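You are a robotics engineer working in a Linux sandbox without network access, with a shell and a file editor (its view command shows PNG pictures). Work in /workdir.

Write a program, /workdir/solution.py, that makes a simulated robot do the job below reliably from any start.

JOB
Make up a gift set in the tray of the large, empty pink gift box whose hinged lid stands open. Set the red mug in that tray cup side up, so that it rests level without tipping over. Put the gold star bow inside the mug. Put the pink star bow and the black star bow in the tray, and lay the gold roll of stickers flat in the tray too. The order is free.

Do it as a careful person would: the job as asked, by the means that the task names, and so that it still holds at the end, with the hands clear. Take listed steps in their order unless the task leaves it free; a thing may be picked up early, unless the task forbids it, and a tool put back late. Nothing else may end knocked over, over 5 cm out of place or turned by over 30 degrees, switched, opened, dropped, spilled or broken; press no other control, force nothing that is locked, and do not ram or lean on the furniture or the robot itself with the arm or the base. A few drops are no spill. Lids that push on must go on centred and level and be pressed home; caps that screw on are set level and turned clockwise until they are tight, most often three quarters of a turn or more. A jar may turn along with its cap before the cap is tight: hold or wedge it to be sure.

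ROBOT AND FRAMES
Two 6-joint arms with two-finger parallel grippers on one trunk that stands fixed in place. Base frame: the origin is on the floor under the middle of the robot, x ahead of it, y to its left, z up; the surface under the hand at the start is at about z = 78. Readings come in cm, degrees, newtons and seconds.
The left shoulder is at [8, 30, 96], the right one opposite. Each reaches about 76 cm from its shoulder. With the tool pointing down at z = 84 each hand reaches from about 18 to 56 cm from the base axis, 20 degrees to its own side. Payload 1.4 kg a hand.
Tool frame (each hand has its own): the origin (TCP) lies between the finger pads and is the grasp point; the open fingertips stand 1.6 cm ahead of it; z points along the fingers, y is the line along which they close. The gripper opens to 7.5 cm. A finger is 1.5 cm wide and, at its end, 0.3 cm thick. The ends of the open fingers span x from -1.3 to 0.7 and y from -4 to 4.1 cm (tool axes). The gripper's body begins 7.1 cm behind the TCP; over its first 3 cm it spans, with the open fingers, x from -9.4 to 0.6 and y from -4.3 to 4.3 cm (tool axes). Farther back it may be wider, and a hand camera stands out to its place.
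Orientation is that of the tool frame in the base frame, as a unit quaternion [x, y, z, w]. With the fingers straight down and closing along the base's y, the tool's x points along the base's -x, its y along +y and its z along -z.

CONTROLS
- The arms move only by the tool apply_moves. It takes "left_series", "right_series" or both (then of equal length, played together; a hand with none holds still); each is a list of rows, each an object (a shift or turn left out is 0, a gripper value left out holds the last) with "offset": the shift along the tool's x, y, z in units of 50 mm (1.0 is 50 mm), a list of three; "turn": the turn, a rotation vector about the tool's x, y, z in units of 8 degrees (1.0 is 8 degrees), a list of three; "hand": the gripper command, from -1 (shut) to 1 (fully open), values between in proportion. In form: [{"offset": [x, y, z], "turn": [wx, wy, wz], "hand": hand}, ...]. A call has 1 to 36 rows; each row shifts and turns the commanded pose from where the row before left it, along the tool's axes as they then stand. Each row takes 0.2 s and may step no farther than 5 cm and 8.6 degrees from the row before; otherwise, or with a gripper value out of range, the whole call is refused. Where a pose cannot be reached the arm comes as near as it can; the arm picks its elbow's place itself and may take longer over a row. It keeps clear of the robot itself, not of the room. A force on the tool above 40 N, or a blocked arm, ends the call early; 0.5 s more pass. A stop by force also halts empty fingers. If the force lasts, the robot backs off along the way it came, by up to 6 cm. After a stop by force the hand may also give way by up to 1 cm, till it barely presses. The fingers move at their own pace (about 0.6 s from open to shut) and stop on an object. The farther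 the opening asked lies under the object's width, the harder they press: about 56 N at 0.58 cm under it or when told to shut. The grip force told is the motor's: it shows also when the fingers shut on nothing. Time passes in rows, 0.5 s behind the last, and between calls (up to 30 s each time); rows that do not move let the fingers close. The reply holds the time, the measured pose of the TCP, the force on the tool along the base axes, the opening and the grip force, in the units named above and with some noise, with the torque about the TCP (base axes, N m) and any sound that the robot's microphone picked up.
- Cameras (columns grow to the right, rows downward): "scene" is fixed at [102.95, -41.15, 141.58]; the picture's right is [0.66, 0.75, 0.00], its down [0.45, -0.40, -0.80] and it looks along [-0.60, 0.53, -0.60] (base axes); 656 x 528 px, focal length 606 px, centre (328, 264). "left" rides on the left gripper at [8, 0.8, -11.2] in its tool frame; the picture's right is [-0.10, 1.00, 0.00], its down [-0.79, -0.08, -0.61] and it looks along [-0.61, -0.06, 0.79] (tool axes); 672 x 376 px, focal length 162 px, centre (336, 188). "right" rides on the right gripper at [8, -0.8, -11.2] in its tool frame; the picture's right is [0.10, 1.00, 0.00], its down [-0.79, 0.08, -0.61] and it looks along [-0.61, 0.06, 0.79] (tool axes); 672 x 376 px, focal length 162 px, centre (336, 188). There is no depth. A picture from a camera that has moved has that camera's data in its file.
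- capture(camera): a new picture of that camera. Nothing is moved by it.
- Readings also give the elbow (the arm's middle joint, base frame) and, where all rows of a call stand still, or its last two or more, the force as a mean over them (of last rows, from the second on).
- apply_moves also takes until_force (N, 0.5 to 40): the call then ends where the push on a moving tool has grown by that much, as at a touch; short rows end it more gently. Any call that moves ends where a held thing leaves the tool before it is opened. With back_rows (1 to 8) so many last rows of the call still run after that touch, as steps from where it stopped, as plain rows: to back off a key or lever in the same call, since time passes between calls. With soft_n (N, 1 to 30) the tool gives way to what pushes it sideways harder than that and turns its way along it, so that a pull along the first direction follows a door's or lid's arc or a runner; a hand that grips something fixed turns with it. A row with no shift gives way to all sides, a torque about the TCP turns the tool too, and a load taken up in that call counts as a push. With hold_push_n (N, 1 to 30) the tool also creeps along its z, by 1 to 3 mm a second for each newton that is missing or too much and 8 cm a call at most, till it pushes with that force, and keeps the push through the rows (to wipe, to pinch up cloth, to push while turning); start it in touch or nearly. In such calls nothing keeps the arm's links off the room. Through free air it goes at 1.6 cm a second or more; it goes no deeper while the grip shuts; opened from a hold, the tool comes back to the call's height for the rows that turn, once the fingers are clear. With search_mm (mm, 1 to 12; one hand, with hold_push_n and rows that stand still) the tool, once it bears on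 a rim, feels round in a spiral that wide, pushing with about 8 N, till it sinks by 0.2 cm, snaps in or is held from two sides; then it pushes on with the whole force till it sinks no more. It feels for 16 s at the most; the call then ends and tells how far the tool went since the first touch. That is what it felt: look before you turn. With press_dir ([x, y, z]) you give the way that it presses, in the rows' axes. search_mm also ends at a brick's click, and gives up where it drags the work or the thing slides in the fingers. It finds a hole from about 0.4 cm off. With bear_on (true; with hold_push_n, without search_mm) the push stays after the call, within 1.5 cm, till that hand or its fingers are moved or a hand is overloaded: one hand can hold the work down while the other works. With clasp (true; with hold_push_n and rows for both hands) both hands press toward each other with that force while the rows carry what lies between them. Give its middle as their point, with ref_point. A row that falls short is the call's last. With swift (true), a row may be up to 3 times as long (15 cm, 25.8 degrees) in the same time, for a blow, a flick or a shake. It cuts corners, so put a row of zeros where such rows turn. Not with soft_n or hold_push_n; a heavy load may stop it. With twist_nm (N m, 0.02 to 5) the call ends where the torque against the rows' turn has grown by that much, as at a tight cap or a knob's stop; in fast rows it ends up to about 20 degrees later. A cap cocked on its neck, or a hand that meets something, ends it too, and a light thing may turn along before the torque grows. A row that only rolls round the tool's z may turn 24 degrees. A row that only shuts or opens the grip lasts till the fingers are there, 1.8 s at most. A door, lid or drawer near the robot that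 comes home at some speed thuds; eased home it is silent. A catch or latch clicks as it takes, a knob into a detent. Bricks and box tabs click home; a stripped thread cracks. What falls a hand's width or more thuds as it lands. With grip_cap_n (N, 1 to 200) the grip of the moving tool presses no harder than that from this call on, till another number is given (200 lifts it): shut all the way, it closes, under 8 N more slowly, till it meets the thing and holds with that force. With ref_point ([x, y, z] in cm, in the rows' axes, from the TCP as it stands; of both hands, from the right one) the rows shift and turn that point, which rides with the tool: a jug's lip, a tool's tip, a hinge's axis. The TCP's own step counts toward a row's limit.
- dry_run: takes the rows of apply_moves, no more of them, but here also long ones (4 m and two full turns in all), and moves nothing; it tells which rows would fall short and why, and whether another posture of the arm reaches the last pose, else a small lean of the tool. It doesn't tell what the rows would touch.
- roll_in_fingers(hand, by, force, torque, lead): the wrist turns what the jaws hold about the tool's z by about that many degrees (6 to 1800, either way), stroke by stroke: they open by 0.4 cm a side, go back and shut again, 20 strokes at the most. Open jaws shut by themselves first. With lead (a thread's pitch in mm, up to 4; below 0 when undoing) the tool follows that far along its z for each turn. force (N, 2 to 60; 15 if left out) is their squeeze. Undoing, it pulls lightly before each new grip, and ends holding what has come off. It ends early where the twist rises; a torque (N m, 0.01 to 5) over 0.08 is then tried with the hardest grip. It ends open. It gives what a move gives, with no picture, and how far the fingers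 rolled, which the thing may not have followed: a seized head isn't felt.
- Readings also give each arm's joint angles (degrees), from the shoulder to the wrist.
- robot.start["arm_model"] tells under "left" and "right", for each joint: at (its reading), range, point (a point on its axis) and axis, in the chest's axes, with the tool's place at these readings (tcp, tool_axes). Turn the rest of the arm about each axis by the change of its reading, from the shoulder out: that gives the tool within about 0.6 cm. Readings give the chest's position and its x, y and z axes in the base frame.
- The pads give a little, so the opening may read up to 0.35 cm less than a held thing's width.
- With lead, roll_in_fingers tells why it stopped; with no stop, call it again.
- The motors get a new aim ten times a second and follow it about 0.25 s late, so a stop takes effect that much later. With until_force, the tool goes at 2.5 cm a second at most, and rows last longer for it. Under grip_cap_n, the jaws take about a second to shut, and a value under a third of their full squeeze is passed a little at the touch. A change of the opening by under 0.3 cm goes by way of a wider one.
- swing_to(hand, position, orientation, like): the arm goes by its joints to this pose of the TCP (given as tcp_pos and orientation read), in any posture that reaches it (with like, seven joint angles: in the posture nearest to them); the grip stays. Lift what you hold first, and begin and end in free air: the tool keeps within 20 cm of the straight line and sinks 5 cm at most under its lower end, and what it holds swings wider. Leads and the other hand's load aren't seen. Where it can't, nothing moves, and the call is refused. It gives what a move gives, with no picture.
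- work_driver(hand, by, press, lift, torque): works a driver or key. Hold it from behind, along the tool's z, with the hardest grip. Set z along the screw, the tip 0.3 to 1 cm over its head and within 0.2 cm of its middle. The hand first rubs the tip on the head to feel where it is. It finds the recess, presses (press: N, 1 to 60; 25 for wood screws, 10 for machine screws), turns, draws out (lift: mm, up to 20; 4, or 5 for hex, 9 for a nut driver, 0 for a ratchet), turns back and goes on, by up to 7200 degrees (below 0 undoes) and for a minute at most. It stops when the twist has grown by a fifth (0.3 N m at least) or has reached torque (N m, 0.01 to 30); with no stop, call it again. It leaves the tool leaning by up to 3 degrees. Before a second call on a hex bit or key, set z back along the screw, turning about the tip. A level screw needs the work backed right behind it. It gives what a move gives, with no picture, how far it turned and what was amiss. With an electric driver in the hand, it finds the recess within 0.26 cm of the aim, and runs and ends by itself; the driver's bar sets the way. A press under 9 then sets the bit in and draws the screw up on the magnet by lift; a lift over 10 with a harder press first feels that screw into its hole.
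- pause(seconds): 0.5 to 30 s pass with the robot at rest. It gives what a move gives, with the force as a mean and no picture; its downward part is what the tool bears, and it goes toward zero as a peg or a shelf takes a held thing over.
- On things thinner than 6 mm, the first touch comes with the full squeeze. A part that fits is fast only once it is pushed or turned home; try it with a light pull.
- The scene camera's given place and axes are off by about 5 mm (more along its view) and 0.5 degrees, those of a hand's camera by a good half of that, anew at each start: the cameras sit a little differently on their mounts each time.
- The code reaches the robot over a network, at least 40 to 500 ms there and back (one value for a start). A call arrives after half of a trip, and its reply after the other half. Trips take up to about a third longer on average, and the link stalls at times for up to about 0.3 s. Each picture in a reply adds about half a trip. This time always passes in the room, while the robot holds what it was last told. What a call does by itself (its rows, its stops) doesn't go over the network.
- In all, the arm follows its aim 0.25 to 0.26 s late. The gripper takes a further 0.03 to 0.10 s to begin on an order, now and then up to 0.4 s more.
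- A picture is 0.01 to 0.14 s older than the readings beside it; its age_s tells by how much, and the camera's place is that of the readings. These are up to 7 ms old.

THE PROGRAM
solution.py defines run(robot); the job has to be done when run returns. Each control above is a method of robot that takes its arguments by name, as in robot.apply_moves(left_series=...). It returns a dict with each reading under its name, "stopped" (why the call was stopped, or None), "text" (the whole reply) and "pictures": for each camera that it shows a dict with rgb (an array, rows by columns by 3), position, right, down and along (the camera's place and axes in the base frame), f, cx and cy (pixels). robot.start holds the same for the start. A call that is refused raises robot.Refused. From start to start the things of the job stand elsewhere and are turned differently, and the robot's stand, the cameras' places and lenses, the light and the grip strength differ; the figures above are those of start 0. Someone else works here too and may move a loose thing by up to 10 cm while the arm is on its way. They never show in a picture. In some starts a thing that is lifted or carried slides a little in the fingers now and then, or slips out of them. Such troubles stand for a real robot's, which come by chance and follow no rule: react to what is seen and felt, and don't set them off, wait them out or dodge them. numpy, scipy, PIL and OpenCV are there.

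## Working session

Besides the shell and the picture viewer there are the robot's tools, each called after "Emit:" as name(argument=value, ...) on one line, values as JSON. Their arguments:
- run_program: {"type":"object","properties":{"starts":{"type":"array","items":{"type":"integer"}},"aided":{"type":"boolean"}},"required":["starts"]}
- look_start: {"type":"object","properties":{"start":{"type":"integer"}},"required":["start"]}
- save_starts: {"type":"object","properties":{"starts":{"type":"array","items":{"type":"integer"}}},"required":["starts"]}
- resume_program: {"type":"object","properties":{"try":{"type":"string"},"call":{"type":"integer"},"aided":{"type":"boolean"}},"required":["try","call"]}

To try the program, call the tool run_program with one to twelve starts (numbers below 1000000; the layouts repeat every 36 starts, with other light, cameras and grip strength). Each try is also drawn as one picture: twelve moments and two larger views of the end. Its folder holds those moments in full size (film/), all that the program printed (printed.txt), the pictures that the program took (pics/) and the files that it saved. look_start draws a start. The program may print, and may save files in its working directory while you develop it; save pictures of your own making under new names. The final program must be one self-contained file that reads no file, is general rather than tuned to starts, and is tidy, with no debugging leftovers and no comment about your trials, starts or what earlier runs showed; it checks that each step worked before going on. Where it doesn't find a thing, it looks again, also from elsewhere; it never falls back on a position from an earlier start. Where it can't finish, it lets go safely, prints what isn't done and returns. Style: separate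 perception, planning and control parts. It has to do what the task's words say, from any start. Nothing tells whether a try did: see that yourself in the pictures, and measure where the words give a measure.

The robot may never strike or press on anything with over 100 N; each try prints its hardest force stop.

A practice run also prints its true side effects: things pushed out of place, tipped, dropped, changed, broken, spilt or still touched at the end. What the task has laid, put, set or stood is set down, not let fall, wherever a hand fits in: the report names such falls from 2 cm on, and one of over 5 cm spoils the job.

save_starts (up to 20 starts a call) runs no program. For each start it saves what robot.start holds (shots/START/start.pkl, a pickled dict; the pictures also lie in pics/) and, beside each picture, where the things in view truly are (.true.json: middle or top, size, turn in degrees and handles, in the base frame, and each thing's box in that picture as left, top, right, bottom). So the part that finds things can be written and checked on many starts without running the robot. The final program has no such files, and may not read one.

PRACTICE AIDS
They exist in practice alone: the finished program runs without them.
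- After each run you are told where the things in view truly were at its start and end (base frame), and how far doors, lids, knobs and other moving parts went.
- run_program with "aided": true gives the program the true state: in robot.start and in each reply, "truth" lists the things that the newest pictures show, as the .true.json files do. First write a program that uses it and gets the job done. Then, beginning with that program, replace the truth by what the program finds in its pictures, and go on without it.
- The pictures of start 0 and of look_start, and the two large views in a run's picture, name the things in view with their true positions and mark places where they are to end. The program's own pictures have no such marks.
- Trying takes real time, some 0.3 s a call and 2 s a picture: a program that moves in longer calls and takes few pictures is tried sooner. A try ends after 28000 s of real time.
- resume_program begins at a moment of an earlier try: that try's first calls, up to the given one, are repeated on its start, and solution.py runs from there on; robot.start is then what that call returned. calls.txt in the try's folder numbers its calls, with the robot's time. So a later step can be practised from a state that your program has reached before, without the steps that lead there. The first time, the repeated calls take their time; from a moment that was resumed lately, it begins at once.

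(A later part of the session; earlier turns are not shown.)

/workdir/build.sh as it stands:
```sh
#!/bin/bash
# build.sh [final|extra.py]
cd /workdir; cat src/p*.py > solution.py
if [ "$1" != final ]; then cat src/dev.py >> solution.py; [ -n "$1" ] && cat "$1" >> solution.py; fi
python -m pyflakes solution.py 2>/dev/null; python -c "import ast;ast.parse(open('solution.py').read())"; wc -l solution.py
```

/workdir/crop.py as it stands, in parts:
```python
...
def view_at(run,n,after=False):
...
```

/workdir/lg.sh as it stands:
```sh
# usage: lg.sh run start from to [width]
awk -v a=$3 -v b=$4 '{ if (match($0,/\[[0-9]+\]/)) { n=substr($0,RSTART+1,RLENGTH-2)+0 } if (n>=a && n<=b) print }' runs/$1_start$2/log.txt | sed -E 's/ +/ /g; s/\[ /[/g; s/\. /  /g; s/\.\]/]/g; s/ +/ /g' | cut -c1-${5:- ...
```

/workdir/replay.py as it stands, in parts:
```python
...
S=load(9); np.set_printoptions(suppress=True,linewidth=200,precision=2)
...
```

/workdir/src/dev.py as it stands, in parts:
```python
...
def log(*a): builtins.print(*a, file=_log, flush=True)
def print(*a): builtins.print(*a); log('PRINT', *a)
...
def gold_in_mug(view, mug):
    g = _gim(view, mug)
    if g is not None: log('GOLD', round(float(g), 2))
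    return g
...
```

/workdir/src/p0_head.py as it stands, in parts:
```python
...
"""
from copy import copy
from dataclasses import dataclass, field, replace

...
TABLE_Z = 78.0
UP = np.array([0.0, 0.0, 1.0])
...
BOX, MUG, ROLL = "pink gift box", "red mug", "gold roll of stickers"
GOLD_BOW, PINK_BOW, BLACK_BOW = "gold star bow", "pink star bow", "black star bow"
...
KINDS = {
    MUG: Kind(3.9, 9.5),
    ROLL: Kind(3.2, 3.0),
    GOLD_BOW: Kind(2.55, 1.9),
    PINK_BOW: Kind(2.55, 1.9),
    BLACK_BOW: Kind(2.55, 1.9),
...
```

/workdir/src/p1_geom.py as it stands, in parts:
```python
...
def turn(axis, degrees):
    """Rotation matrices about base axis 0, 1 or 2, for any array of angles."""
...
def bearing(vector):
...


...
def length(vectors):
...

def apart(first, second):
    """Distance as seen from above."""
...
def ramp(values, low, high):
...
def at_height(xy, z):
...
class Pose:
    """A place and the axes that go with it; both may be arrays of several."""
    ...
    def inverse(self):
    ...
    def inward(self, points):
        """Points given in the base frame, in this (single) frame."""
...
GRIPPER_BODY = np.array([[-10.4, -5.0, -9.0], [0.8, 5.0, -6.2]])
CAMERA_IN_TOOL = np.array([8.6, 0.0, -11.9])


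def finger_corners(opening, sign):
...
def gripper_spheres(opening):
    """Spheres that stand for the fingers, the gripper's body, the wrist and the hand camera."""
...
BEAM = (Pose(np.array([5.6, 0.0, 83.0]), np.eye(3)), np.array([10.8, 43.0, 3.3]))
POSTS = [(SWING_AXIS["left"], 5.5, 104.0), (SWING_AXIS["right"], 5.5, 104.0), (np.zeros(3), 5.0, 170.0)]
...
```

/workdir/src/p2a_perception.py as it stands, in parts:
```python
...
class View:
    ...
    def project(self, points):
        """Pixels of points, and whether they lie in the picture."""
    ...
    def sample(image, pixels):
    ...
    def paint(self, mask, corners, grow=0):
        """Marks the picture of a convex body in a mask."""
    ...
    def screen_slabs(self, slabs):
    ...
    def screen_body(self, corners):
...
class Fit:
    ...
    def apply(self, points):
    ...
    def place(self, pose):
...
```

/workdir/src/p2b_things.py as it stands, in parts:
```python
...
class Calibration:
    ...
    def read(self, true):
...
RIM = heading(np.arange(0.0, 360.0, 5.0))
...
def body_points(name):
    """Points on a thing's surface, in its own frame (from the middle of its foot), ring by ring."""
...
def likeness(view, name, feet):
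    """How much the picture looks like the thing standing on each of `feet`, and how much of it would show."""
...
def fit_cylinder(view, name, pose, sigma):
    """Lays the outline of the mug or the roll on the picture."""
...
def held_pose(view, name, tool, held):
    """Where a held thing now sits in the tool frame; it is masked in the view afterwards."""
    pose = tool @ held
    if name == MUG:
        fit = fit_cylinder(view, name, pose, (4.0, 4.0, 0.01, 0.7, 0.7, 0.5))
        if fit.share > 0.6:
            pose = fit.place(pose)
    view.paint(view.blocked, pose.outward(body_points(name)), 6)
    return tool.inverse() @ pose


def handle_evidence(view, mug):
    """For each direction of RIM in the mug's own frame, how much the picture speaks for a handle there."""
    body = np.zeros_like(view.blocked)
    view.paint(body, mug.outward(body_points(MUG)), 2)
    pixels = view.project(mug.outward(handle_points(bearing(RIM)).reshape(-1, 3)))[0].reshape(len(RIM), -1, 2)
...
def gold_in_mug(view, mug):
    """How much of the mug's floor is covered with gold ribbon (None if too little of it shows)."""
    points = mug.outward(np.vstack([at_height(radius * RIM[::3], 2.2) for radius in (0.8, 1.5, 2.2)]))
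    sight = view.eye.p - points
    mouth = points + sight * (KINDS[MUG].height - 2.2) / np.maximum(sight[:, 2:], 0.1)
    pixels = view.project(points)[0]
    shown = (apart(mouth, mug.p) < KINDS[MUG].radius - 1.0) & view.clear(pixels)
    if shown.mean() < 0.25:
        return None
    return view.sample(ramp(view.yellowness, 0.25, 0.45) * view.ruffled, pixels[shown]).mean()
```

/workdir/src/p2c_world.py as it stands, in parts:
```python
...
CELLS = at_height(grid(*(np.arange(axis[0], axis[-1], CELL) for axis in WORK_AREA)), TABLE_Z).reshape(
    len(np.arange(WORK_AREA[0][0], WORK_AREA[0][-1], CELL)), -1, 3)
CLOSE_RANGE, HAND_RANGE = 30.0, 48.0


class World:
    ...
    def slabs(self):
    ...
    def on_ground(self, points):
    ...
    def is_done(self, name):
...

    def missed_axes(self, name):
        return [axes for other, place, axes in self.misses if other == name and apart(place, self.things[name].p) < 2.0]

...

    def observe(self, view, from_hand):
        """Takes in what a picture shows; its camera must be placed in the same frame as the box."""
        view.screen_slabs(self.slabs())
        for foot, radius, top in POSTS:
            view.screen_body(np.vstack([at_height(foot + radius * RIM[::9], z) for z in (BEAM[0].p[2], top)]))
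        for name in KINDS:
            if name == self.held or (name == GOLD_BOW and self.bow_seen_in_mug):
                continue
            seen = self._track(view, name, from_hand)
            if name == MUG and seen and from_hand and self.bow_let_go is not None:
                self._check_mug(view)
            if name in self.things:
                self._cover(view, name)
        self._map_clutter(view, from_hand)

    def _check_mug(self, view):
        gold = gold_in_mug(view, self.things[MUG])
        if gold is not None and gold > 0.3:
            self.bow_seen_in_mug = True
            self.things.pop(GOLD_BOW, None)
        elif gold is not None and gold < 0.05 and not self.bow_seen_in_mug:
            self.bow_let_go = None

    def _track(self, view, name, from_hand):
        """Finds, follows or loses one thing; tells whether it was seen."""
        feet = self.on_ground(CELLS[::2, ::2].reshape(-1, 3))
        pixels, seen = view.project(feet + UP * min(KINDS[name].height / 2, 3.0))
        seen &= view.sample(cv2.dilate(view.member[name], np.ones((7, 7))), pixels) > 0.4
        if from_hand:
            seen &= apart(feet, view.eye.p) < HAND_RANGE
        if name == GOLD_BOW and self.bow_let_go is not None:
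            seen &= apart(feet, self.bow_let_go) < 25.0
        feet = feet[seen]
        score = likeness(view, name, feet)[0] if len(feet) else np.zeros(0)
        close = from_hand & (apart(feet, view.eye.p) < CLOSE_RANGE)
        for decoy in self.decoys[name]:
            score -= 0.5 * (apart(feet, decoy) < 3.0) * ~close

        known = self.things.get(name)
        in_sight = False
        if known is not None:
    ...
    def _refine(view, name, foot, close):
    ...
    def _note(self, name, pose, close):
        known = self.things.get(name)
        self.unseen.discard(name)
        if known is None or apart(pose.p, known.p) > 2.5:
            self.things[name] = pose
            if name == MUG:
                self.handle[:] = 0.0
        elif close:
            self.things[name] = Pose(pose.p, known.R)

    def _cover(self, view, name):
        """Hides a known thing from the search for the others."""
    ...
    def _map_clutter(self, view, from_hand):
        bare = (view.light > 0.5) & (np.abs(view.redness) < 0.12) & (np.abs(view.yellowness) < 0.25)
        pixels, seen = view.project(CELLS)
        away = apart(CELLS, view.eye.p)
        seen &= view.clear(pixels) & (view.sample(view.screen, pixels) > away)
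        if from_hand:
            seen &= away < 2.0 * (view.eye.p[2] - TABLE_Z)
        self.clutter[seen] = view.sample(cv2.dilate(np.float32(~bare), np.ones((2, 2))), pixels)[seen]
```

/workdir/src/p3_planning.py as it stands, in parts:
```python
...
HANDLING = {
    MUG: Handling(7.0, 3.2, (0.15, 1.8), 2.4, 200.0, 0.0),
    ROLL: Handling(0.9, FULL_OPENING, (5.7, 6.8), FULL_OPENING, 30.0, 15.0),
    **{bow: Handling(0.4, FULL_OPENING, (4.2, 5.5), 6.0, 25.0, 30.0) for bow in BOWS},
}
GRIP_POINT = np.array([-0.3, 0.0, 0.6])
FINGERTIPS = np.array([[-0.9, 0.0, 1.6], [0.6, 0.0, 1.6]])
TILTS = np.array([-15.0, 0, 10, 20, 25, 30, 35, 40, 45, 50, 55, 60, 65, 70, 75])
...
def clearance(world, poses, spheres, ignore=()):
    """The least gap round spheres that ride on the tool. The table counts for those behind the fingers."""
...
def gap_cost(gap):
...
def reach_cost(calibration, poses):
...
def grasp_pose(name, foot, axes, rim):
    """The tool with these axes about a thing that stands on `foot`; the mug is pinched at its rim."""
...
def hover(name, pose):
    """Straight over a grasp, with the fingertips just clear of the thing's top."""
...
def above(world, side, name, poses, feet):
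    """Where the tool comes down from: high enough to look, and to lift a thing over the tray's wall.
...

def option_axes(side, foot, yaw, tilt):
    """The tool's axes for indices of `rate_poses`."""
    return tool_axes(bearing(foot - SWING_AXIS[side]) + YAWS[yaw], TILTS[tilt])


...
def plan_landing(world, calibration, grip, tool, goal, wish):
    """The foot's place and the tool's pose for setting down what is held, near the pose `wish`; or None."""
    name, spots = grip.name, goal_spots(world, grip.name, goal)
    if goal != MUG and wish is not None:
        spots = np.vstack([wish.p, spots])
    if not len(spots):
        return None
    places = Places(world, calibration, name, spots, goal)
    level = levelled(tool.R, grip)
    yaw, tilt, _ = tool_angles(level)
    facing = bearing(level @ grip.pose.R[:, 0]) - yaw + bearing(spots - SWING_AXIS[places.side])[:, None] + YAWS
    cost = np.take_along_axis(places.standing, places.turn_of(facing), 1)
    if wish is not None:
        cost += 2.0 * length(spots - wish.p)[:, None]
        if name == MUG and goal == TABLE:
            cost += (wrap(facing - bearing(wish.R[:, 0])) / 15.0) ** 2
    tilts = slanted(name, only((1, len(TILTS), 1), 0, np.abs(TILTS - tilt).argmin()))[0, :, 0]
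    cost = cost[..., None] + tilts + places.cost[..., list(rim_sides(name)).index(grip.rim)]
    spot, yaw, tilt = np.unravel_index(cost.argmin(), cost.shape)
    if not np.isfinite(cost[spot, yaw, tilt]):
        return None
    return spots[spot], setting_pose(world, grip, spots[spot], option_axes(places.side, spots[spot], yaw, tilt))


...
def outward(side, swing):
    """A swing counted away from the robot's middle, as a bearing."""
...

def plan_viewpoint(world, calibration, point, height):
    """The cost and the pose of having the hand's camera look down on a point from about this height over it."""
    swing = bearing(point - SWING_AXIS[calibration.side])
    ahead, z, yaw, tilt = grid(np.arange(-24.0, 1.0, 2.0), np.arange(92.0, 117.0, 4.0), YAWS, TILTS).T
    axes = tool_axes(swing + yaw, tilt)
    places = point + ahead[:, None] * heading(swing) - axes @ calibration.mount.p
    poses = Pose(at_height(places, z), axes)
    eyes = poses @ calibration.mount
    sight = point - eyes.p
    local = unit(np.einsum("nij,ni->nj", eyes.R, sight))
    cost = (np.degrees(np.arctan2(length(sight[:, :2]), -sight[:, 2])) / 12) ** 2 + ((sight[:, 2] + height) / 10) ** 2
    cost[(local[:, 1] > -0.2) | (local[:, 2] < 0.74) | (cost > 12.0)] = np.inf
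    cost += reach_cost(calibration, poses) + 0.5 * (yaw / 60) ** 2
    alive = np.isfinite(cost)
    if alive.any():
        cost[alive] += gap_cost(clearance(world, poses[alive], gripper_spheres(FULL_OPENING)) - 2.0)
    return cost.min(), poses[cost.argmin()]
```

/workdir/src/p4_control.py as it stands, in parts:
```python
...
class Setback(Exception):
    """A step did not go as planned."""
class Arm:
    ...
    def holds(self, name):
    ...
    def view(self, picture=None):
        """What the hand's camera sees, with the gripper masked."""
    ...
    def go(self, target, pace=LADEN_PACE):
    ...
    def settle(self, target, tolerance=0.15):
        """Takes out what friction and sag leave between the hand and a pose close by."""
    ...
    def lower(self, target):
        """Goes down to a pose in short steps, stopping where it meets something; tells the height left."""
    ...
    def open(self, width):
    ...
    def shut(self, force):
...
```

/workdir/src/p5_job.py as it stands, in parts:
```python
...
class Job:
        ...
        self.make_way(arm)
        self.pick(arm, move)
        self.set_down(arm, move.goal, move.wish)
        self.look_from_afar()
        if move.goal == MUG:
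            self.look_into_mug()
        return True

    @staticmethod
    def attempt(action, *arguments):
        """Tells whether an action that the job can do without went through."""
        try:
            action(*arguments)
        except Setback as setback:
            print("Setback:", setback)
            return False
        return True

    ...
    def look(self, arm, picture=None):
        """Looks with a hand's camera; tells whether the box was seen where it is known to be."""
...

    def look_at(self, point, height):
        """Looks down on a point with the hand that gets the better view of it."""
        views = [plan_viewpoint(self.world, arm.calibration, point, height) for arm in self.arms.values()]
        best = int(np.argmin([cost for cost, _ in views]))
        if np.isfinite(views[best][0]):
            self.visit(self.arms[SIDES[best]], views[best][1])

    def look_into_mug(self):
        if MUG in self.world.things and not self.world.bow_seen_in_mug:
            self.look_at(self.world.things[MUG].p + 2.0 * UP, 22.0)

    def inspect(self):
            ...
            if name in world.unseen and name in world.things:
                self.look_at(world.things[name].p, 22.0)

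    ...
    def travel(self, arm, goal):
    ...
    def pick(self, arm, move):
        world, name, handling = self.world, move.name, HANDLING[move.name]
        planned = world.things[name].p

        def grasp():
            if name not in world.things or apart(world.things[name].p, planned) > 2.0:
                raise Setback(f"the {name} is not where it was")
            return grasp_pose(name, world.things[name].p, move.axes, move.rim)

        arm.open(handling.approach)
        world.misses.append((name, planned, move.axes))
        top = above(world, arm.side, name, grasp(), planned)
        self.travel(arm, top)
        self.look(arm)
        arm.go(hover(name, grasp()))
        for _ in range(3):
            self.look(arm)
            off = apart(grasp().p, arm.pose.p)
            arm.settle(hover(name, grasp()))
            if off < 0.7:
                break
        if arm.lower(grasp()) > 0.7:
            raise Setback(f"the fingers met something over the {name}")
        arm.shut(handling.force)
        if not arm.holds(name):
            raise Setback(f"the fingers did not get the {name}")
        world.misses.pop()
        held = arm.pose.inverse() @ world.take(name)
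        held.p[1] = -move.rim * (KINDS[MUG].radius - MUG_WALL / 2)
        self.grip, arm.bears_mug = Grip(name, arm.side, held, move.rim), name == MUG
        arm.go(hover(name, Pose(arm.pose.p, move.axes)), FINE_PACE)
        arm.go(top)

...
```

```bash
cd /workdir && cp -r src src_bak3 && python - <<'E'
import re
def sub(f,a,b):
    s=open(f).read(); assert s.count(a)==1,(f,a,s.count(a)); open(f,'w').write(s.replace(a,b))
# geometry
sub('src/p3_planning.py',"GRIP_POINT = np.array([-0.3, 0.0, 0.6])\n","")
sub('src/p1_geom.py',"CAMERA_IN_TOOL = np.array([8.6, 0.0, -11.9])\n","CAMERA_IN_TOOL = np.array([8.6, 0.0, -11.9])\nGRIP_POINT = np.array([-0.3, 0.0, 0.6])\n")
sub('src/p2b_things.py','''    """Where a held thing now sits in the tool frame; it is masked in the view afterwards."""
    pose = tool @ held
    if name == MUG:
        fit = fit_cylinder(view, name, pose, (4.0, 4.0, 0.01, 0.7, 0.7, 0.5))
        if fit.share > 0.6:
            pose = fit.place(pose)
    view.paint(view.blocked, pose.outward(body_points(name)), 6)
    return tool.inverse() @ pose
''','''    """Where a held thing now sits in the tool frame; it is masked in the view afterwards.

    The mug can slide and swing between the pads, which shows best at its foot.
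    """
    if name == MUG:
        pose = tool @ held
        fit = fit_cylinder(view, name, pose, (5.0, 5.0, 0.01, 0.8, 0.8, 0.6))
        foot = np.where([True, False, True], tool.inward(fit.apply(pose.p)), held.p)
        if fit.share > 0.6 and length(foot - held.p) > 0.7:
            swing = bearing((foot - GRIP_POINT)[::-2]) - bearing((held.p - GRIP_POINT)[::-2])
            held = Pose(foot, turn(1, swing) @ held.R)
    view.paint(view.blocked, (tool @ held).outward(body_points(name)), 6)
    return held
''')
sub('src/p2b_things.py','''    """How much of the mug's floor is covered with gold ribbon (None if too little of it shows)."""''','''    """Whether gold ribbon lies on the mug's dark floor (None if the picture cannot tell)."""''')
sub('src/p2b_things.py','''    return view.sample(ramp(view.yellowness, 0.25, 0.45) * view.ruffled, pixels[shown]).mean()
''','''    gold = view.sample(ramp(view.yellowness, 0.25, 0.45) * view.ruffled, pixels[shown]).mean()
    if gold < 0.05 and np.median(view.sample(view.light, pixels[shown])) < 0.35:
        return False
    return True if gold > 0.3 else None
''')
s=open('src/p2c_world.py').read()
a=s.index("    def observe(self"); b=s.index("    @staticmethod\n    def _refine")
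s=s[:a]+'''    def observe(self, view, from_hand):
        """Takes in what a picture shows; its camera must be placed in the same frame as the box."""
        view.screen_slabs(self.slabs())
        for foot, radius, top in POSTS:
            view.screen_body(np.vstack([at_height(foot + radius * RIM[::9], z) for z in (BEAM[0].p[2], top)]))
        for name in KINDS:
            if name == self.held or (name == GOLD_BOW and self.bow_seen_in_mug):
                continue
            self._track(view, name, from_hand)
            if name == MUG and name in self.things and from_hand and self.bow_let_go is not None:
                self._check_mug(view)
            if name in self.things:
                self._cover(view, name)
        self._map_clutter(view, from_hand)

    def _check_mug(self, view):
        gold = gold_in_mug(view, self.things[MUG])
        if gold:
            self.bow_seen_in_mug = True
            self.things.pop(GOLD_BOW, None)
        elif gold is not None and not self.bow_seen_in_mug:
            self.bow_let_go = None

    def _candidates(self, view, name, from_hand):
        """Places where the picture may show the thing, and how much it looks so."""
        feet = self.on_ground(CELLS[::2, ::2].reshape(-1, 3))
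        pixels, seen = view.project(feet + UP * min(KINDS[name].height / 2, 3.0))
        seen &= view.sample(cv2.dilate(view.member[name], np.ones((7, 7))), pixels) > 0.4
        if from_hand:
            seen &= apart(feet, view.eye.p) < hand_range(view)
        if name == GOLD_BOW and self.bow_let_go is not None:
            seen &= apart(feet, self.bow_let_go) < 20.0
        feet = feet[seen]
        return feet, likeness(view, name, feet)[0] if len(feet) else np.zeros(0)

    def _track(self, view, name, from_hand):
        """Finds, follows or loses one thing."""
        feet, score = self._candidates(view, name, from_hand)
        close = from_hand & (apart(feet, view.eye.p) < CLOSE_RANGE)
        for decoy in self.decoys[name]:
            score -= 0.5 * (apart(feet, decoy) < SLACK) * ~close
        if name in self.things:
            shift = apart(feet, self.things[name].p)
            if not (score[shift < SLACK] > 0.3).any():
                self._doubt(view, name, from_hand)
            if name in self.things:
                score += np.select([shift < SLACK, close & (shift < 12.0)], [0.3, -0.2], -np.inf)
        for _ in range(3):
            if not len(feet) or score.max() < 0.6:
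                return
            best = score.argmax()
            pose = self._refine(view, name, feet[best], close[best])
            if pose is not None:
                self._note(name, pose, close[best])
                return
            score[apart(feet, feet[best]) < 3.0] = 0.0

    def _doubt(self, view, name, from_hand):
        """Forgets a thing that is not seen although its place is in plain sight."""
        foot = self.things[name].p
        away = apart(foot, view.eye.p)
        if likeness(view, name, foot[None])[1][0] < 0.8 or (name == MUG and away < 9.0):
            return
        if from_hand and away < min(CLOSE_RANGE, hand_range(view)):
            self.decoys[name].append(self.things.pop(name).p)
        elif not from_hand and self.is_done(name):
            self.unseen.add(name)
        elif not from_hand:
            del self.things[name]

'''+s[b:]
s=s.replace("CLOSE_RANGE, HAND_RANGE = 30.0, 48.0\n",'''CLOSE_RANGE = 30.0   # of a hand's camera, within which it is trusted over the scene camera
SLACK = 4.5          # by which two cameras may differ about one place


def hand_range(view):
    """How far off a hand's camera sees the table steeply enough."""
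    return min(2.2 * (view.eye.p[2] - TABLE_Z), 48.0)
''')
s=s.replace('''        if known is None or apart(pose.p, known.p) > 2.5:
            self.things[name] = pose''','''        if known is None or apart(pose.p, known.p) > SLACK + 1.0:
            self.things[name] = pose''')
s=s.replace("seen &= away < 2.0 * (view.eye.p[2] - TABLE_Z)","seen &= away < hand_range(view)")
open('src/p2c_world.py','w').write(s)
sub('src/p3_planning.py','''    if wish is not None:
        cost += 2.0 * length(spots - wish.p)[:, None]
''','''    if wish is None:
        cost += 0.1 * apart(spots, tool.p)[:, None]
    else:
        cost += 2.0 * length(spots - wish.p)[:, None]
''')
sub('src/p3_planning.py','''def plan_viewpoint(world, calibration, point, height):
    """The cost and the pose of having the hand's camera look down on a point from about this height over it."""''','''def plan_viewpoint(world, calibration, point, most_slant):
    """The cost and the pose of having the hand's camera look down on a point."""''')
sub('src/p3_planning.py','''    cost = (np.degrees(np.arctan2(length(sight[:, :2]), -sight[:, 2])) / 12) ** 2 + ((sight[:, 2] + height) / 10) ** 2
    cost[(local[:, 1] > -0.2) | (local[:, 2] < 0.74) | (cost > 12.0)] = np.inf
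''','''    slant = np.degrees(np.arctan2(length(sight[:, :2]), -sight[:, 2]))
    cost = (slant / 12) ** 2 + ((sight[:, 2] + 22.0) / 10) ** 2
    cost[(local[:, 1] > -0.2) | (local[:, 2] < 0.74) | (slant > most_slant)] = np.inf
''')
sub('src/p3_planning.py','''def option_axes(''','''def grasp_cost(world, calibration, name, pose):
    gap = clearance(world, pose, gripper_spheres(HANDLING[name].approach), (name,))
    return reach_cost(calibration, pose) + gap_cost(gap)


def option_axes(''')
sub('src/p5_job.py','''    def look_at(self, point, height):''','''    def look_at(self, point, most_slant):''')
sub('src/p5_job.py','''arm.calibration, point, height)''','''arm.calibration, point, most_slant)''')
sub('src/p5_job.py','''2.0 * UP, 22.0)''','''2.0 * UP, 25.0)''')
sub('src/p5_job.py','''self.look_at(world.things[name].p, 22.0)''','''self.look_at(world.things[name].p, 50.0)''')
sub('src/p5_job.py','''        planned = world.things[name].p

        def grasp():
            if name not in world.things or apart(world.things[name].p, planned) > 2.0:
                raise Setback(f"the {name} is not where it was")
            return grasp_pose(name, world.things[name].p, move.axes, move.rim)
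''','''        planned = world.things[name].p
        most_cost = 4.0 + grasp_cost(world, arm.calibration, name, grasp_pose(name, planned, move.axes, move.rim))

        def grasp():
            if name not in world.things or apart(world.things[name].p, planned) > SLACK:
                raise Setback(f"the {name} is not where it was")
            pose = grasp_pose(name, world.things[name].p, move.axes, move.rim)
            if not grasp_cost(world, arm.calibration, name, pose) < most_cost:
                raise Setback(f"the {name} needs another grasp")
            return pose
''')
sub('src/p5_job.py','''        arm.open(handling.approach)
        world.misses.append((name, planned, move.axes))
        top = above(world, arm.side, name, grasp(), planned)
        self.travel(arm, top)
        self.look(arm)
        arm.go(hover(name, grasp()))
        for _ in range(3):
            self.look(arm)
            off = apart(grasp().p, arm.pose.p)
            arm.settle(hover(name, grasp()))
            if off < 0.7:
                break
        if arm.lower(grasp()) > 0.7:
            raise Setback(f"the fingers met something over the {name}")
        arm.shut(handling.force)
        if not arm.holds(name):
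            raise Setback(f"the fingers did not get the {name}")
        world.misses.pop()
        held''','''        arm.open(handling.approach)
        with world.trying(name, move.axes):
            self.travel(arm, above(world, arm.side, name, grasp(), planned))
        self.look(arm)
        top = above(world, arm.side, name, grasp(), planned)
        arm.settle(top, 1.0)
        arm.go(hover(name, grasp()))
        for _ in range(3):
            self.look(arm)
            off = apart(grasp().p, arm.pose.p)
            arm.settle(hover(name, grasp()))
            if off < 0.7:
                break
        pose = grasp()
        with world.trying(name, move.axes):
            if arm.lower(pose) > 0.7:
                raise Setback(f"the fingers met something over the {name}")
            arm.shut(handling.force)
            if not arm.holds(name):
                raise Setback(f"the fingers did not get the {name}")
        held''')
sub('src/p2c_world.py','''    def missed_axes(self, name):''','''    @contextmanager
    def trying(self, name, axes):
        """Counts a grasp as missed unless the enclosed steps go through."""
        self.misses.append((name, self.things[name].p, axes))
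        yield
        self.misses.pop()

    def missed_axes(self, name):''')
sub('src/p0_head.py',"from copy import copy\n","from contextlib import contextmanager\nfrom copy import copy\n")
sub('src/dev.py',"log('GOLD', round(float(g), 2))","log('GOLD', g)")
E
./build.sh
```

```text
2012 solution.py
```

Emit:
run_program(starts=[0,1,3], aided=true)

```text
start 0: the program ran to its end; ended at 231 s after 170 calls; force stops 0; side effects: none; picture: runs/012_start0/film.png
truly, at the start (base frame, cm): mug middle [60.0, 21.9, 82.7], turned 25.0 degrees; pink large magnetic gift box tray top [72.0, -9.0, 78.2], turned -92.0 degrees; star bow middle [40.2, 42.5, 78.9], turned 168.0 degrees; star bow middle [32.6, 16.4, 78.9], turned -68.0 degrees; star bow middle [30.4, 27.0, 78.9], turned 9.0 degrees; seal sticker roll middle [49.4, -18.6, 79.5], turned -152.0 degrees; cord offcut middle [41.9, -27.0, 78.2]; black rag middle [42.4, -3.0, 78.2]; ribbon spool middle [63.0, 59.0, 79.4], turned -164.0 degrees; large magnetic gift box middle [72.0, -9.0, 81.5], turned -92.0 degrees; gold magnetic gift box ribbon tab middle [80.8, 25.0, 79.3], turned to 0.0 degrees (shut -150.0, open 150.0)
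truly, at the end (base frame, cm): mug middle [68.3, 1.6, 83.0], turned 1.0 degrees; pink large magnetic gift box tray top [72.0, -9.0, 78.2], turned -92.0 degrees; star bow middle [68.5, -19.7, 79.2], turned -138.0 degrees; star bow middle [64.1, -13.9, 79.2], turned -64.0 degrees; seal sticker roll middle [68.2, -7.6, 79.8], turned -167.0 degrees; cord offcut middle [41.9, -27.0, 78.2]; ribbon spool middle [63.0, 59.0, 79.4], turned -164.0 degrees; sliding gift box middle [61.0, 75.0, 80.2], turned -180.0 degrees
truly, parts that move: gold magnetic gift box ribbon tab turns from -150 (shut) to 150 (open) degrees: 0 at the start, 0 to 0 on the way, 0 at the end; pink sliding gift box ribbon tab turns from -150 (shut) to 150 (open) degrees: -0 at the start, -0 to -0 on the way, -0 at the end; gold magnetic gift box lid turns from 0 (shut) to 125 (open) degrees: -0 at the start, -0 to -0 on the way, -0 at the end; pink sliding gift box drawer slides from 0 (shut) to 100 (open) mm: -0 at the start, -0 to -0 on the way, -0 at the end; pink large magnetic gift box lid turns from 0 (shut) to 125 (open) degrees: 125 at the start, 125 to 125 on the way, 125 at the end; pink large magnetic gift box ribbon tab turns from -150 (shut) to 150 (open) degrees: -124.6 at the start, -124.6 to -124.6 on the way, -124.6 at the end
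The gift set is made up.

start 1: the program ran to its end; ended at 285 s after 196 calls; force stops 0; side effects: none; picture: runs/012_start1/film.png
truly, at the start (base frame, cm): mug middle [65.4, 11.2, 82.7], turned -117.0 degrees; pink large magnetic gift box tray top [67.0, -19.0, 78.2], turned -92.0 degrees; star bow middle [50.7, 9.7, 78.9], turned 58.0 degrees; star bow middle [37.8, 19.3, 78.9], turned -153.0 degrees; star bow middle [24.3, 23.2, 78.9], turned 90.0 degrees; seal sticker roll middle [32.5, -31.3, 79.5], turned 163.0 degrees; cord offcut middle [36.9, -37.0, 78.2]; black rag middle [37.4, -13.0, 78.2]; ribbon spool middle [58.0, 49.0, 79.4], turned -164.0 degrees; large magnetic gift box middle [67.0, -19.0, 81.5], turned -92.0 degrees; sliding gift box middle [56.0, 65.0, 80.2], turned -180.0 degrees; gold magnetic gift box ribbon tab middle [75.8, 15.0, 79.3], turned to 0.0 degrees (shut -150.0, open 150.0); pink sliding gift box ribbon tab middle [78.4, 39.0, 80.3], turned to -0.0 degrees (shut -150.0, open 150.0); gold magnetic gift box lid middle [80.8, 15.0, 82.9], turned to -0.0 degrees (shut 0.0, open 125.0); pink magnetic gift box ribbon tab middle [68.3, 63.0, 79.6], turned to 0.0 degrees (shut -150.0, open 150.0)
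truly, at the end (base frame, cm): mug middle [61.0, -27.3, 83.0], turned 126.0 degrees; pink large magnetic gift box tray top [67.0, -19.0, 78.2], turned -92.0 degrees; star bow middle [62.4, -28.6, 79.9], turned -58.0 degrees; star bow middle [61.0, -9.6, 79.2], turned 151.0 degrees; star bow middle [71.9, -25.8, 79.2], turned -1.0 degrees; seal sticker roll middle [63.0, -18.7, 79.8], turned 178.0 degrees; cord offcut middle [36.9, -37.0, 78.2]; sliding gift box middle [56.0, 65.0, 80.2], turned -180.0 degrees; ribbon spool middle [58.0, 49.0, 79.4], turned -164.0 degrees; smoothing block middle [56.0, 82.0, 79.1], turned -100.0 degrees; black rag middle [37.4, -13.0, 78.2]
truly, parts that move: gold magnetic gift box ribbon tab turns from -150 (shut) to 150 (open) degrees: 0 at the start, 0 to 0 on the way, 0 at the end; pink sliding gift box ribbon tab turns from -150 (shut) to 150 (open) degrees: -0 at the start, -0 to -0 on the way, -0 at the end; gold magnetic gift box lid turns from 0 (shut) to 125 (open) degrees: -0 at the start, -0 to -0 on the way, -0 at the end; pink magnetic gift box ribbon tab turns from -150 (shut) to 150 (open) degrees: 0 at the start, 0 to 0 on the way, 0 at the end; pink sliding gift box drawer slides from 0 (shut) to 100 (open) mm: -0 at the start, -0 to -0 on the way, -0 at the end; pink large magnetic gift box lid turns from 0 (shut) to 125 (open) degrees: 125 at the start, 125 to 125 on the way, 125 at the end; pink large magnetic gift box ribbon tab turns from -150 (shut) to 150 (open) degrees: -124.6 at the start, -124.6 to -124.6 on the way, -124.6 at the end
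The gift set is made up.

start 3: the program ran to its end; ended at 480 s after 338 calls; force stops 0; side effects: none; picture: runs/012_start3/film.png
truly, at the start (base frame, cm): mug middle [74.0, 13.6, 82.7], turned -168.0 degrees; pink large magnetic gift box tray top [77.0, -14.0, 78.2], turned -92.0 degrees; star bow middle [48.6, 20.0, 78.9], turned 79.0 degrees; star bow middle [49.0, 7.2, 78.9], turned -103.0 degrees; star bow middle [36.9, 20.1, 78.9], turned 146.0 degrees; seal sticker roll middle [43.4, -21.8, 79.5], turned 170.0 degrees; cord offcut middle [46.9, -32.0, 78.2]; black rag middle [47.4, -8.0, 78.2]; ribbon spool middle [68.0, 54.0, 79.4], turned -164.0 degrees; large magnetic gift box middle [77.0, -14.0, 81.5], turned -92.0 degrees
truly, at the end (base frame, cm): mug middle [73.2, -3.1, 83.0], turned 7.0 degrees; pink large magnetic gift box tray top [77.0, -14.0, 78.2], turned -92.0 degrees; star bow middle [71.4, -3.7, 81.4], turned -100.0 degrees; star bow middle [70.7, -20.2, 79.2], turned -135.0 degrees; star bow middle [74.0, -26.2, 79.2], turned 71.0 degrees; seal sticker roll middle [72.9, -12.7, 79.8], turned -148.0 degrees; cord offcut middle [46.9, -32.0, 78.2]; ribbon spool middle [68.0, 54.0, 79.4], turned -164.0 degrees; sliding gift box middle [66.0, 70.0, 80.2], turned -180.0 degrees
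truly, parts that move: gold magnetic gift box lid turns from 0 (shut) to 125 (open) degrees: -0 at the start, -0 to -0 on the way, -0 at the end; gold magnetic gift box ribbon tab turns from -150 (shut) to 150 (open) degrees: 0 at the start, 0 to 0 on the way, 0 at the end; pink sliding gift box ribbon tab turns from -150 (shut) to 150 (open) degrees: -0 at the start, -0 to -0 on the way, -0 at the end; pink sliding gift box drawer slides from 0 (shut) to 100 (open) mm: -0 at the start, -0 to -0 on the way, -0 at the end; pink large magnetic gift box lid turns from 0 (shut) to 125 (open) degrees: 125 at the start, 125 to 125 on the way, 125 at the end; pink large magnetic gift box ribbon tab turns from -150 (shut) to 150 (open) degrees: -124.6 at the start, -124.6 to -124.6 on the way, -124.6 at the end
Setback: the red mug is not where it was
Setback: the red mug is not where it was
Setback: the fingers met something over the red mug
Setback: the fingers met something over the red mug
Setback: the fingers met something over the red mug
Setback: the red mug met something on its way down
Setback: the place for the red mug keeps changing
The gift set is made up.
```

```bash
cd /workdir && cat > sm.sh <<'E'
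# summary of a run: sm.sh 012_start3
awk '{ if (match($0,/\[[0-9]+\]/)) { n=substr($0,RSTART+1,RLENGTH-2)+0 } if ($0 ~ /^(PICK|PRINT|SEARCH|INSPECT|GOLD|cpu|Trace)/ || $0 ~ /ANCHOR/) print n, $0 }' runs/$1/log.txt | sed -E 's/ +/ /g; s/\[ /[/g; s/\. /  /g; s/\.\]/]/g; s/ +/ /g' | cut -c1-130
E
chmod +x sm.sh; ./sm.sh 012_start3
```

```text
4 PICK gold star bow left [-33 45 0] rim 0 -> red mug [76.04 14.35 87.5 ] cost 2.4
36 PICK gold roll of stickers right [-28 45 0] rim 0 -> tray [73.64 -12.81 79.6 ] cost 5.0
61 PICK pink star bow right [40 30 0] rim 0 -> tray [71.17 -20.58 79.6 ] cost 4.1
89 PICK black star bow right [58 40 0] rim 0 -> tray [73.91 -26.39 79.6 ] cost 5.5
120 PICK red mug left [-13 65 -0] rim 1 -> table [57 15 78] cost 8.5
153 PICK red mug right [62 70 0] rim -1 -> tray [74.72 -3.52 78.3 ] cost 4.9
159 PRINT Setback: the red mug is not where it was
161 PICK red mug right [0 65 -0] rim 1 -> tray [71.72 -3.4 78.3 ] cost 4.4
167 PRINT Setback: the red mug is not where it was
169 PICK red mug right [62 70 0] rim -1 -> tray [74.72 -3.52 78.3 ] cost 4.2
183 PRINT Setback: the fingers met something over the red mug
185 PICK red mug right [21 65 0] rim 1 -> tray [73.22 -3.46 78.3 ] cost 5.8
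199 PRINT Setback: the fingers met something over the red mug
202 PICK red mug left [-36 70 0] rim 1 -> tray [71.72 -3.4 78.3 ] cost 6.5
213 PRINT Setback: the fingers met something over the red mug
215 PICK red mug left [24 20 0] rim 1 -> table [36 9 78] cost 8.0
248 PICK red mug right [92 65 0] rim -1 -> tray [71.72 -3.4 78.3 ] cost 2.9
278 PRINT Setback: the red mug met something on its way down
286 PRINT Setback: the place for the red mug keeps changing
296 PICK red mug right [57 65 -0] rim -1 -> tray [71.72 -3.4 78.3 ] cost 2.7
333 INSPECT [] {'red mug'}
338 PRINT The gift set is made up.
338 cpu 88.544654252
```

```bash
cd /workdir && ./lg.sh 012 3 134 184 215 | sed -E 's/gold r\[[^]]*\] pink s\[[^]]*\] black \[[^]]*\]//; s/ star\[[^]]*\]//g; s/ seal\[[^]]*\]//'
```

```text
 [134] t201.2 l rows 1 at [77.04 16.88 87.05] [-14 68 1] lag [0.78 -0.2 2.62] [-0 3 -0] F [-0 0 3] w 1.09 g 56.6 
 [135] t203.9 l rows 10 at [76.9 16.98 92.8 ] [-13 65 0] lag [-0.14 0.1 1.95] [-0 0 0] F [-9 1 -4] w 0.81 g 55.9 
 [136] t204.8 l rows 1 at [76.12 17.27 90.73] [-13 63 0] lag [-0.38 0.05 -0.77] [-0 -2 1] F [17 -2 -4] w 0.81 g 55.7 
SET table [57 15 78]
LOOK [137] left False twist [0.4 0.1 -2.1] shift [0.46 -0.27 -0.3 ] grip [8.07 -3.7 4.54] up [-0.02 0.01 1 ] |  h2
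 truth mug[75.3 14 85.9]tilt1<tool [4.3 -3.4 2 ]>
 [138] t208.7 l rows 9 at [56.45 18.9 91.16] [-1 60 4] lag [-0.2 0.26 -0.34] [-4 -2 4] F [7 -1 -3] w 0.8 g 55.7 
LOOK [139] left True twist [0.4 -0.1 -2.5] shift [0.65 -0.25 -0.31] grip [8.07 -3.7 4.54] up [0.03 -0.03 1 ] |  h2
 truth mug[56.2 15.9 86.6]tilt4<tool [4.1 -3.2 1.6]>
 [140] t211.0 l rows 1 at [56.6 18.89 90.28] [1 61 3] lag [-0.05 0.25 1.01] [-3 -0 2] F [1 0 1] w 0.8 g 56.2 
LOOK [141] left True twist [0.3 -0.1 -2.6] shift [0.62 -0.16 -0.17] grip [8.07 -3.7 4.54] up [0.01 -0.02 1 ] |  h2
 truth mug[56.3 15.8 85.9]tilt3<tool [4.1 -3.3 1.7]>
 [142] t212.9 l rows 1 at [56.55 18.66 89.53] [0 61 3] lag [-0.05 0.28 0.67] [-3 -1 3] F [-1 1 -0] w 0.8 g 55.9 
 [143] t213.8 l rows 1 at [56.59 18.61 88.58] [0 61 3] lag [-0.07 0.23 0.72] [-3 -1 3] F [-2 2 1] w 0.8 g 55.9 
 [144] t214.7 l rows 1 at [56.61 18.6 87.58] [0 61 3] lag [-0.05 0.22 0.72] [-3 -1 3] F [-0 -0 -1] w 0.8 g 55.8 
 [145] t215.6 l rows 1 at [56.7 18.6 87.43] [0 61 3] lag [0.04 0.22 0.87] [-3 -0 2] F [0 1 0] w 0.8 g 55.9 
 [146] t216.5 l rows 1 at [56.78 18.51 87.37] [1 61 3] lag [0.12 0.13 0.96] [-3 -0 2] F [-0 1 0] w 0.8 g 56.5 
 [147] t218.2 l rows 5 at [56.71 18.49 87.19] [3 62 1] lag [0.05 0.11 0.42] [-0 0 1] F [-1 1 3] w 0.8 g 56.3 
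 [148] t220.2 l rows 1 at [56.74 18.64 87.22] [3 62 1] lag [0.08 0.26 0.45] [-1 0 1] F [-1 0 0] w 2.38 g 0.0 
 [149] t221.7 l rows 4 at [56.48 18.77 90.19] [2 61 2] lag [-0.26 0.13 -0.83] [-1 -1 1] F [-3 2 -4] w 2.38 g 0.0 
 [150] t222.6 l rows 1 at [56.44 18.74 90.57] [2 61 2] lag [-0.21 0.1 -0.93] [-1 -0 1] F [-0 1 -3] w 2.38 g 0.0 
LOOK [151] left True twist [0.2 -0.1 -2.6] shift [0.63 -0.13 -0.12] |  red mu[57 15.3] h4
 truth mug[56.6 15.4 82.7]<tool [6.9 -3.5 3.7]>
LOOK [152] scene None |  red mu[57 15.3] h2
 truth mug[56.6 15.4 82.7]
 [153] t229.1 l rows 13 at [31.28 55.34 96.96] [45 20 0] lag [-0.18 -0.12 -0.04] [0 0 0] F [-4 -6 -3] w 2.38 g 0.0 
PICK red mug right [62 70 0] rim -1 -> tray [74.72 -3.52 78.3 ] cost 4.9
 [154] t230.2 r rows 1 at [31.52 -55.54 96.86] [-45 20 -0] lag [0.06 -0.08 -0.14] [-0 -0 -0] F [-0 1 -2] w 3.2 g 0.2 
 [155] t236.1 r rows 25 at [59.77 12.77 91.95] [63 70 -2] lag [-0.13 -0.21 0.45] [1 0 -2] F [-12 -9 1] w 3.2 g 0.0 
LOOK [156] right False twist [1 -0.1 3.9] shift [0.36 -0.8 -0.62] |  red mu[55.7 15.4] h3
 truth mug[56.6 15.4 82.7]
 [157] t238.0 r rows 2 at [58.55 12.85 89.63] [60 68 2] lag [-0.11 -0.37 -1.61] [-1 -2 1] F [10 6 -3] w 3.2 g 0.0 
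 [158] t238.9 r rows 1 at [58.74 12.82 89.5 ] [62 70 -0] lag [0.06 -0.2 -0.41] [0 -0 -0] F [11 7 -1] w 3.2 g 0.0 
LOOK [159] right True twist [1.3 -0.2 4.1] shift [0.91 -0.81 -0.92] |  red mu[54 10.9] h2
 truth mug[56.6 15.4 82.7]<tool [5.8 3.5 3.1]>
PRINT Setback: the red mug is not where it was
RECOVER [] set()
 [160] t240.7 r rows 1 at [59 12.72 89.46] [60 68 2] lag [-0.28 -0.27 -2.04] [-1 -2 1] F [1 0 -3] w 3.2 g 0.1 
LOOK [161] scene None |  red mu[54 10.9] h3
 truth mug[56.6 15.4 82.7]
PICK red mug right [0 65 -0] rim 1 -> tray [71.72 -3.4 78.3 ] cost 4.4
 [162] t243.4 r rows 1 at [59.01 12.74 89.5 ] [60 68 2] lag [-0.27 -0.25 -2 ] [-0 -2 1] F [0 0 -2] w 3.2 g 0.1 
 [163] t246.4 r rows 10 at [53.2 14.57 91.97] [0 65 1] lag [-0.12 -0.02 0.47] [-0 -0 1] F [-8 -12 -1] w 3.2 g 0.1 
LOOK [164] right True twist [1.5 -0.3 4.1] shift [1.48 -0.86 -0.77] |  red mu[54.3 14.5] h3
 truth mug[56.6 15.4 82.7]
 [165] t248.6 r rows 3 at [53.35 17.7 91.52] [1 65 0] lag [-0.27 -0.49 0.23] [0 -0 -0] F [-6 -11 -2] w 3.2 g 0.1 
 [166] t249.6 r rows 1 at [53.56 18.07 90.29] [1 65 0] lag [-0 -0.12 0.27] [0 -0 -0] F [-5 -8 0] w 3.2 g 0.1 
LOOK [167] right True twist [1.4 -0.3 4.1] shift [1.39 -0.96 -0.82] |  red mu[57 15.4] h4
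 truth mug[56.6 15.4 82.7]<tool [5.6 -2.7 6 ]>
PRINT Setback: the red mug is not where it was
RECOVER [] set()
 [168] t251.4 r rows 1 at [53.26 17.62 90.07] [3 64 -2] lag [-0.23 -0.38 -1.43] [3 -1 -3] F [-0 -1 -2] w 3.2 g 0.1 
LOOK [169] scene None |  red mu[57 15.4] h2
 truth mug[56.6 15.4 82.7]
PICK red mug right [62 70 0] rim -1 -> tray [74.72 -3.52 78.3 ] cost 4.2
 [170] t254.2 r rows 1 at [53.26 17.63 90.12] [2 64 -2] lag [-0.23 -0.37 -1.38] [3 -1 -3] F [4 4 -2] w 3.2 g 0.1 
 [171] t257.1 r rows 10 at [59.58 13.09 91.83] [61 70 1] lag [-0.33 -0.01 0.33] [-1 0 1] F [-8 -5 0] w 3.2 g 0.0 
LOOK [172] right False twist [1.4 -0.3 4.1] shift [1.39 -0.96 -0.82] |  red mu[56.9 15 ] h3
 truth mug[56.6 15.4 82.7]
 [173] t258.8 r rows 1 at [59.72 12.89 90.91] [61 70 0] lag [-0.13 0.2 1 ] [-1 0 1] F [-3 -1 2] w 3.2 g 0.1 
LOOK [174] right False twist [1.4 -0.3 4.1] shift [1.39 -0.96 -0.82] |  red mu[57 15] h3
 truth mug[56.6 15.4 82.7]
 [175] t260.7 r rows 1 at [59.79 12.43 90.2 ] [61 70 1] lag [-0.15 0.12 0.84] [-1 0 1] F [0 -0 2] w 3.2 g 0.0 
 [176] t261.6 r rows 1 at [59.71 12.41 89.54] [60 70 1] lag [-0.34 -0.15 0.33] [-1 -1 1] F [-5 -4 1] w 3.2 g 0.0 
 [177] t262.6 r rows 1 at [60.1 12.71 89.8 ] [61 70 0] lag [-0.15 -0.11 0.4 ] [-1 0 1] F [-13 -8 1] w 3.2 g 0.1 
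 [178] t263.5 r rows 1 at [60.08 12.76 89.84] [61 70 0] lag [0.03 -0.02 0.39] [-1 0 1] F [4 3 0] w 3.2 g 0.0 
 [179] t264.4 r rows 1 at [59.9 12.69 89.15] [61 70 0] lag [-0.02 -0.02 0.7 ] [-1 0 1] F [5 3 1] w 3.2 g 0.0 
 [180] t265.3 r rows 1 at [60.02 12.63 88.48] [62 70 -0] lag [0.1 -0.08 1.03] [-1 0 0] F [5 4 1] w 3.2 g 0.1 
 [181] t266.2 r rows 1 at [59.85 12.66 87.38] [61 70 0] lag [0.01 -0.05 0.93] [-1 0 1] F [1 1 2] w 3.2 g 0.1 
 [182] t267.1 r rows 1 at [60.03 12.82 87.33] [63 71 -2] lag [0.19 0.11 1.88] [0 2 -1] F [1 1 4] w 3.2 g 0.1 
 [183] t268.1 r rows 1 at [60.16 13.06 87.34] [66 73 -5] lag [0.41 0.45 2.89] [3 3 -3] F [2 2 4] w 3.2 g 0.3 
PRINT Setback: the fingers met something over the red mug
RECOVER [] set()
 [184] t269.4 r rows 3 at [59.83 12.76 89.76] [63 71 -2] lag [-0.33 -0.3 -1.74] [-2 -2 2] F [-1 -1 -4] w 3.2 g 0.2 
```

```bash
cd /workdir && ./build.sh final >/dev/null && cat > t_a.py <<'E'
from crop import *
ims=[]
for n in (156,159,164,172):
    pic,v,W,e=view_at('012_start3',n)
    im=pic['rgb'].copy()
    pose=S.Pose(np.array([56.6,15.4,78]),np.eye(3))
    px,seen=v.project(pose.outward(S.body_points(S.MUG))[::5])
    for p in px[seen].astype(int): cv2.circle(im,tuple(map(int,p)),0,(0,255,0),-1)
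    im[v.blocked>0.5]//=2
    ims.append(im)
    feet,score=W._candidates(v,S.MUG,True)
    k=np.argsort(-score)[:3]; print(n,v.eye.p,feet[k],score[k],S.likeness(v,S.MUG,pose.p[None]))
    for f in (feet[k[0]],W.things[S.MUG].p):
        fit=S.fit_cylinder(v,S.MUG,S.Pose(f,np.eye(3)),(0.01,0.01,0.01,.8,.8,.25)); print('   ',f,fit.apply(f),fit.share,fit.count,fit.spread[3:])
Image.fromarray(np.vstack([np.hstack(ims[:2]),np.hstack(ims[2:])])).save('v/a.png')
E
python t_a.py
```

```text
156 [53.99  0.8  88.28] [[56. 19. 78.]
 [56. 18. 78.]
 [56. 20. 78.]] [0.82 0.79 0.71] (array([0.33]), array([0.61]))
    [56. 19. 78.] [55.74 15.37 78.  ] 0.8775510204081632 43 [0.01 0.02 0.25]
    [56.96 15.33 78.17] [55.74 15.35 78.17] 0.86 43 [0.01 0.02 0.25]
159 [53.36  0.92 85.67] [[54. 12. 78.]
 [53. 11. 78.]
 [53. 12. 78.]] [0.59 0.58 0.56] (array([-0.01]), array([0.58]))
    [54. 12. 78.] [54.01 10.9  78.  ] 0.6571428571428571 23 [0.01 0.02 0.25]
    [55.74 15.37 78.  ] [56.31 15.48 78.04] 0.8 64 [0.01 0.03 0.03]
164 [40.17 13.85 89.74] [[57. 15. 78.]
 [58. 15. 78.]
 [56. 14. 78.]] [0.82 0.8  0.78] (array([0.63]), array([0.79]))
    [57. 15. 78.] [54.5  14.58 78.  ] 0.7843137254901961 40 [0.03 0.01 0.25]
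    [54.01 10.9  78.  ] [53.7   8.31 78.  ] 0.225 9 [0.79 0.1  0.25]
172 [53.78  1.17 88.21] [[58. 18. 78.]
 [58. 17. 78.]
 [58. 19. 78.]] [0.82 0.79 0.72] (array([0.33]), array([0.57]))
    [58. 18. 78.] [56.91 15.02 78.  ] 0.875 42 [0.01 0.02 0.25]
    [56.97 15.44 77.94] [56.91 15.02 77.94] 0.875 42 [0.01 0.02 0.25]
```

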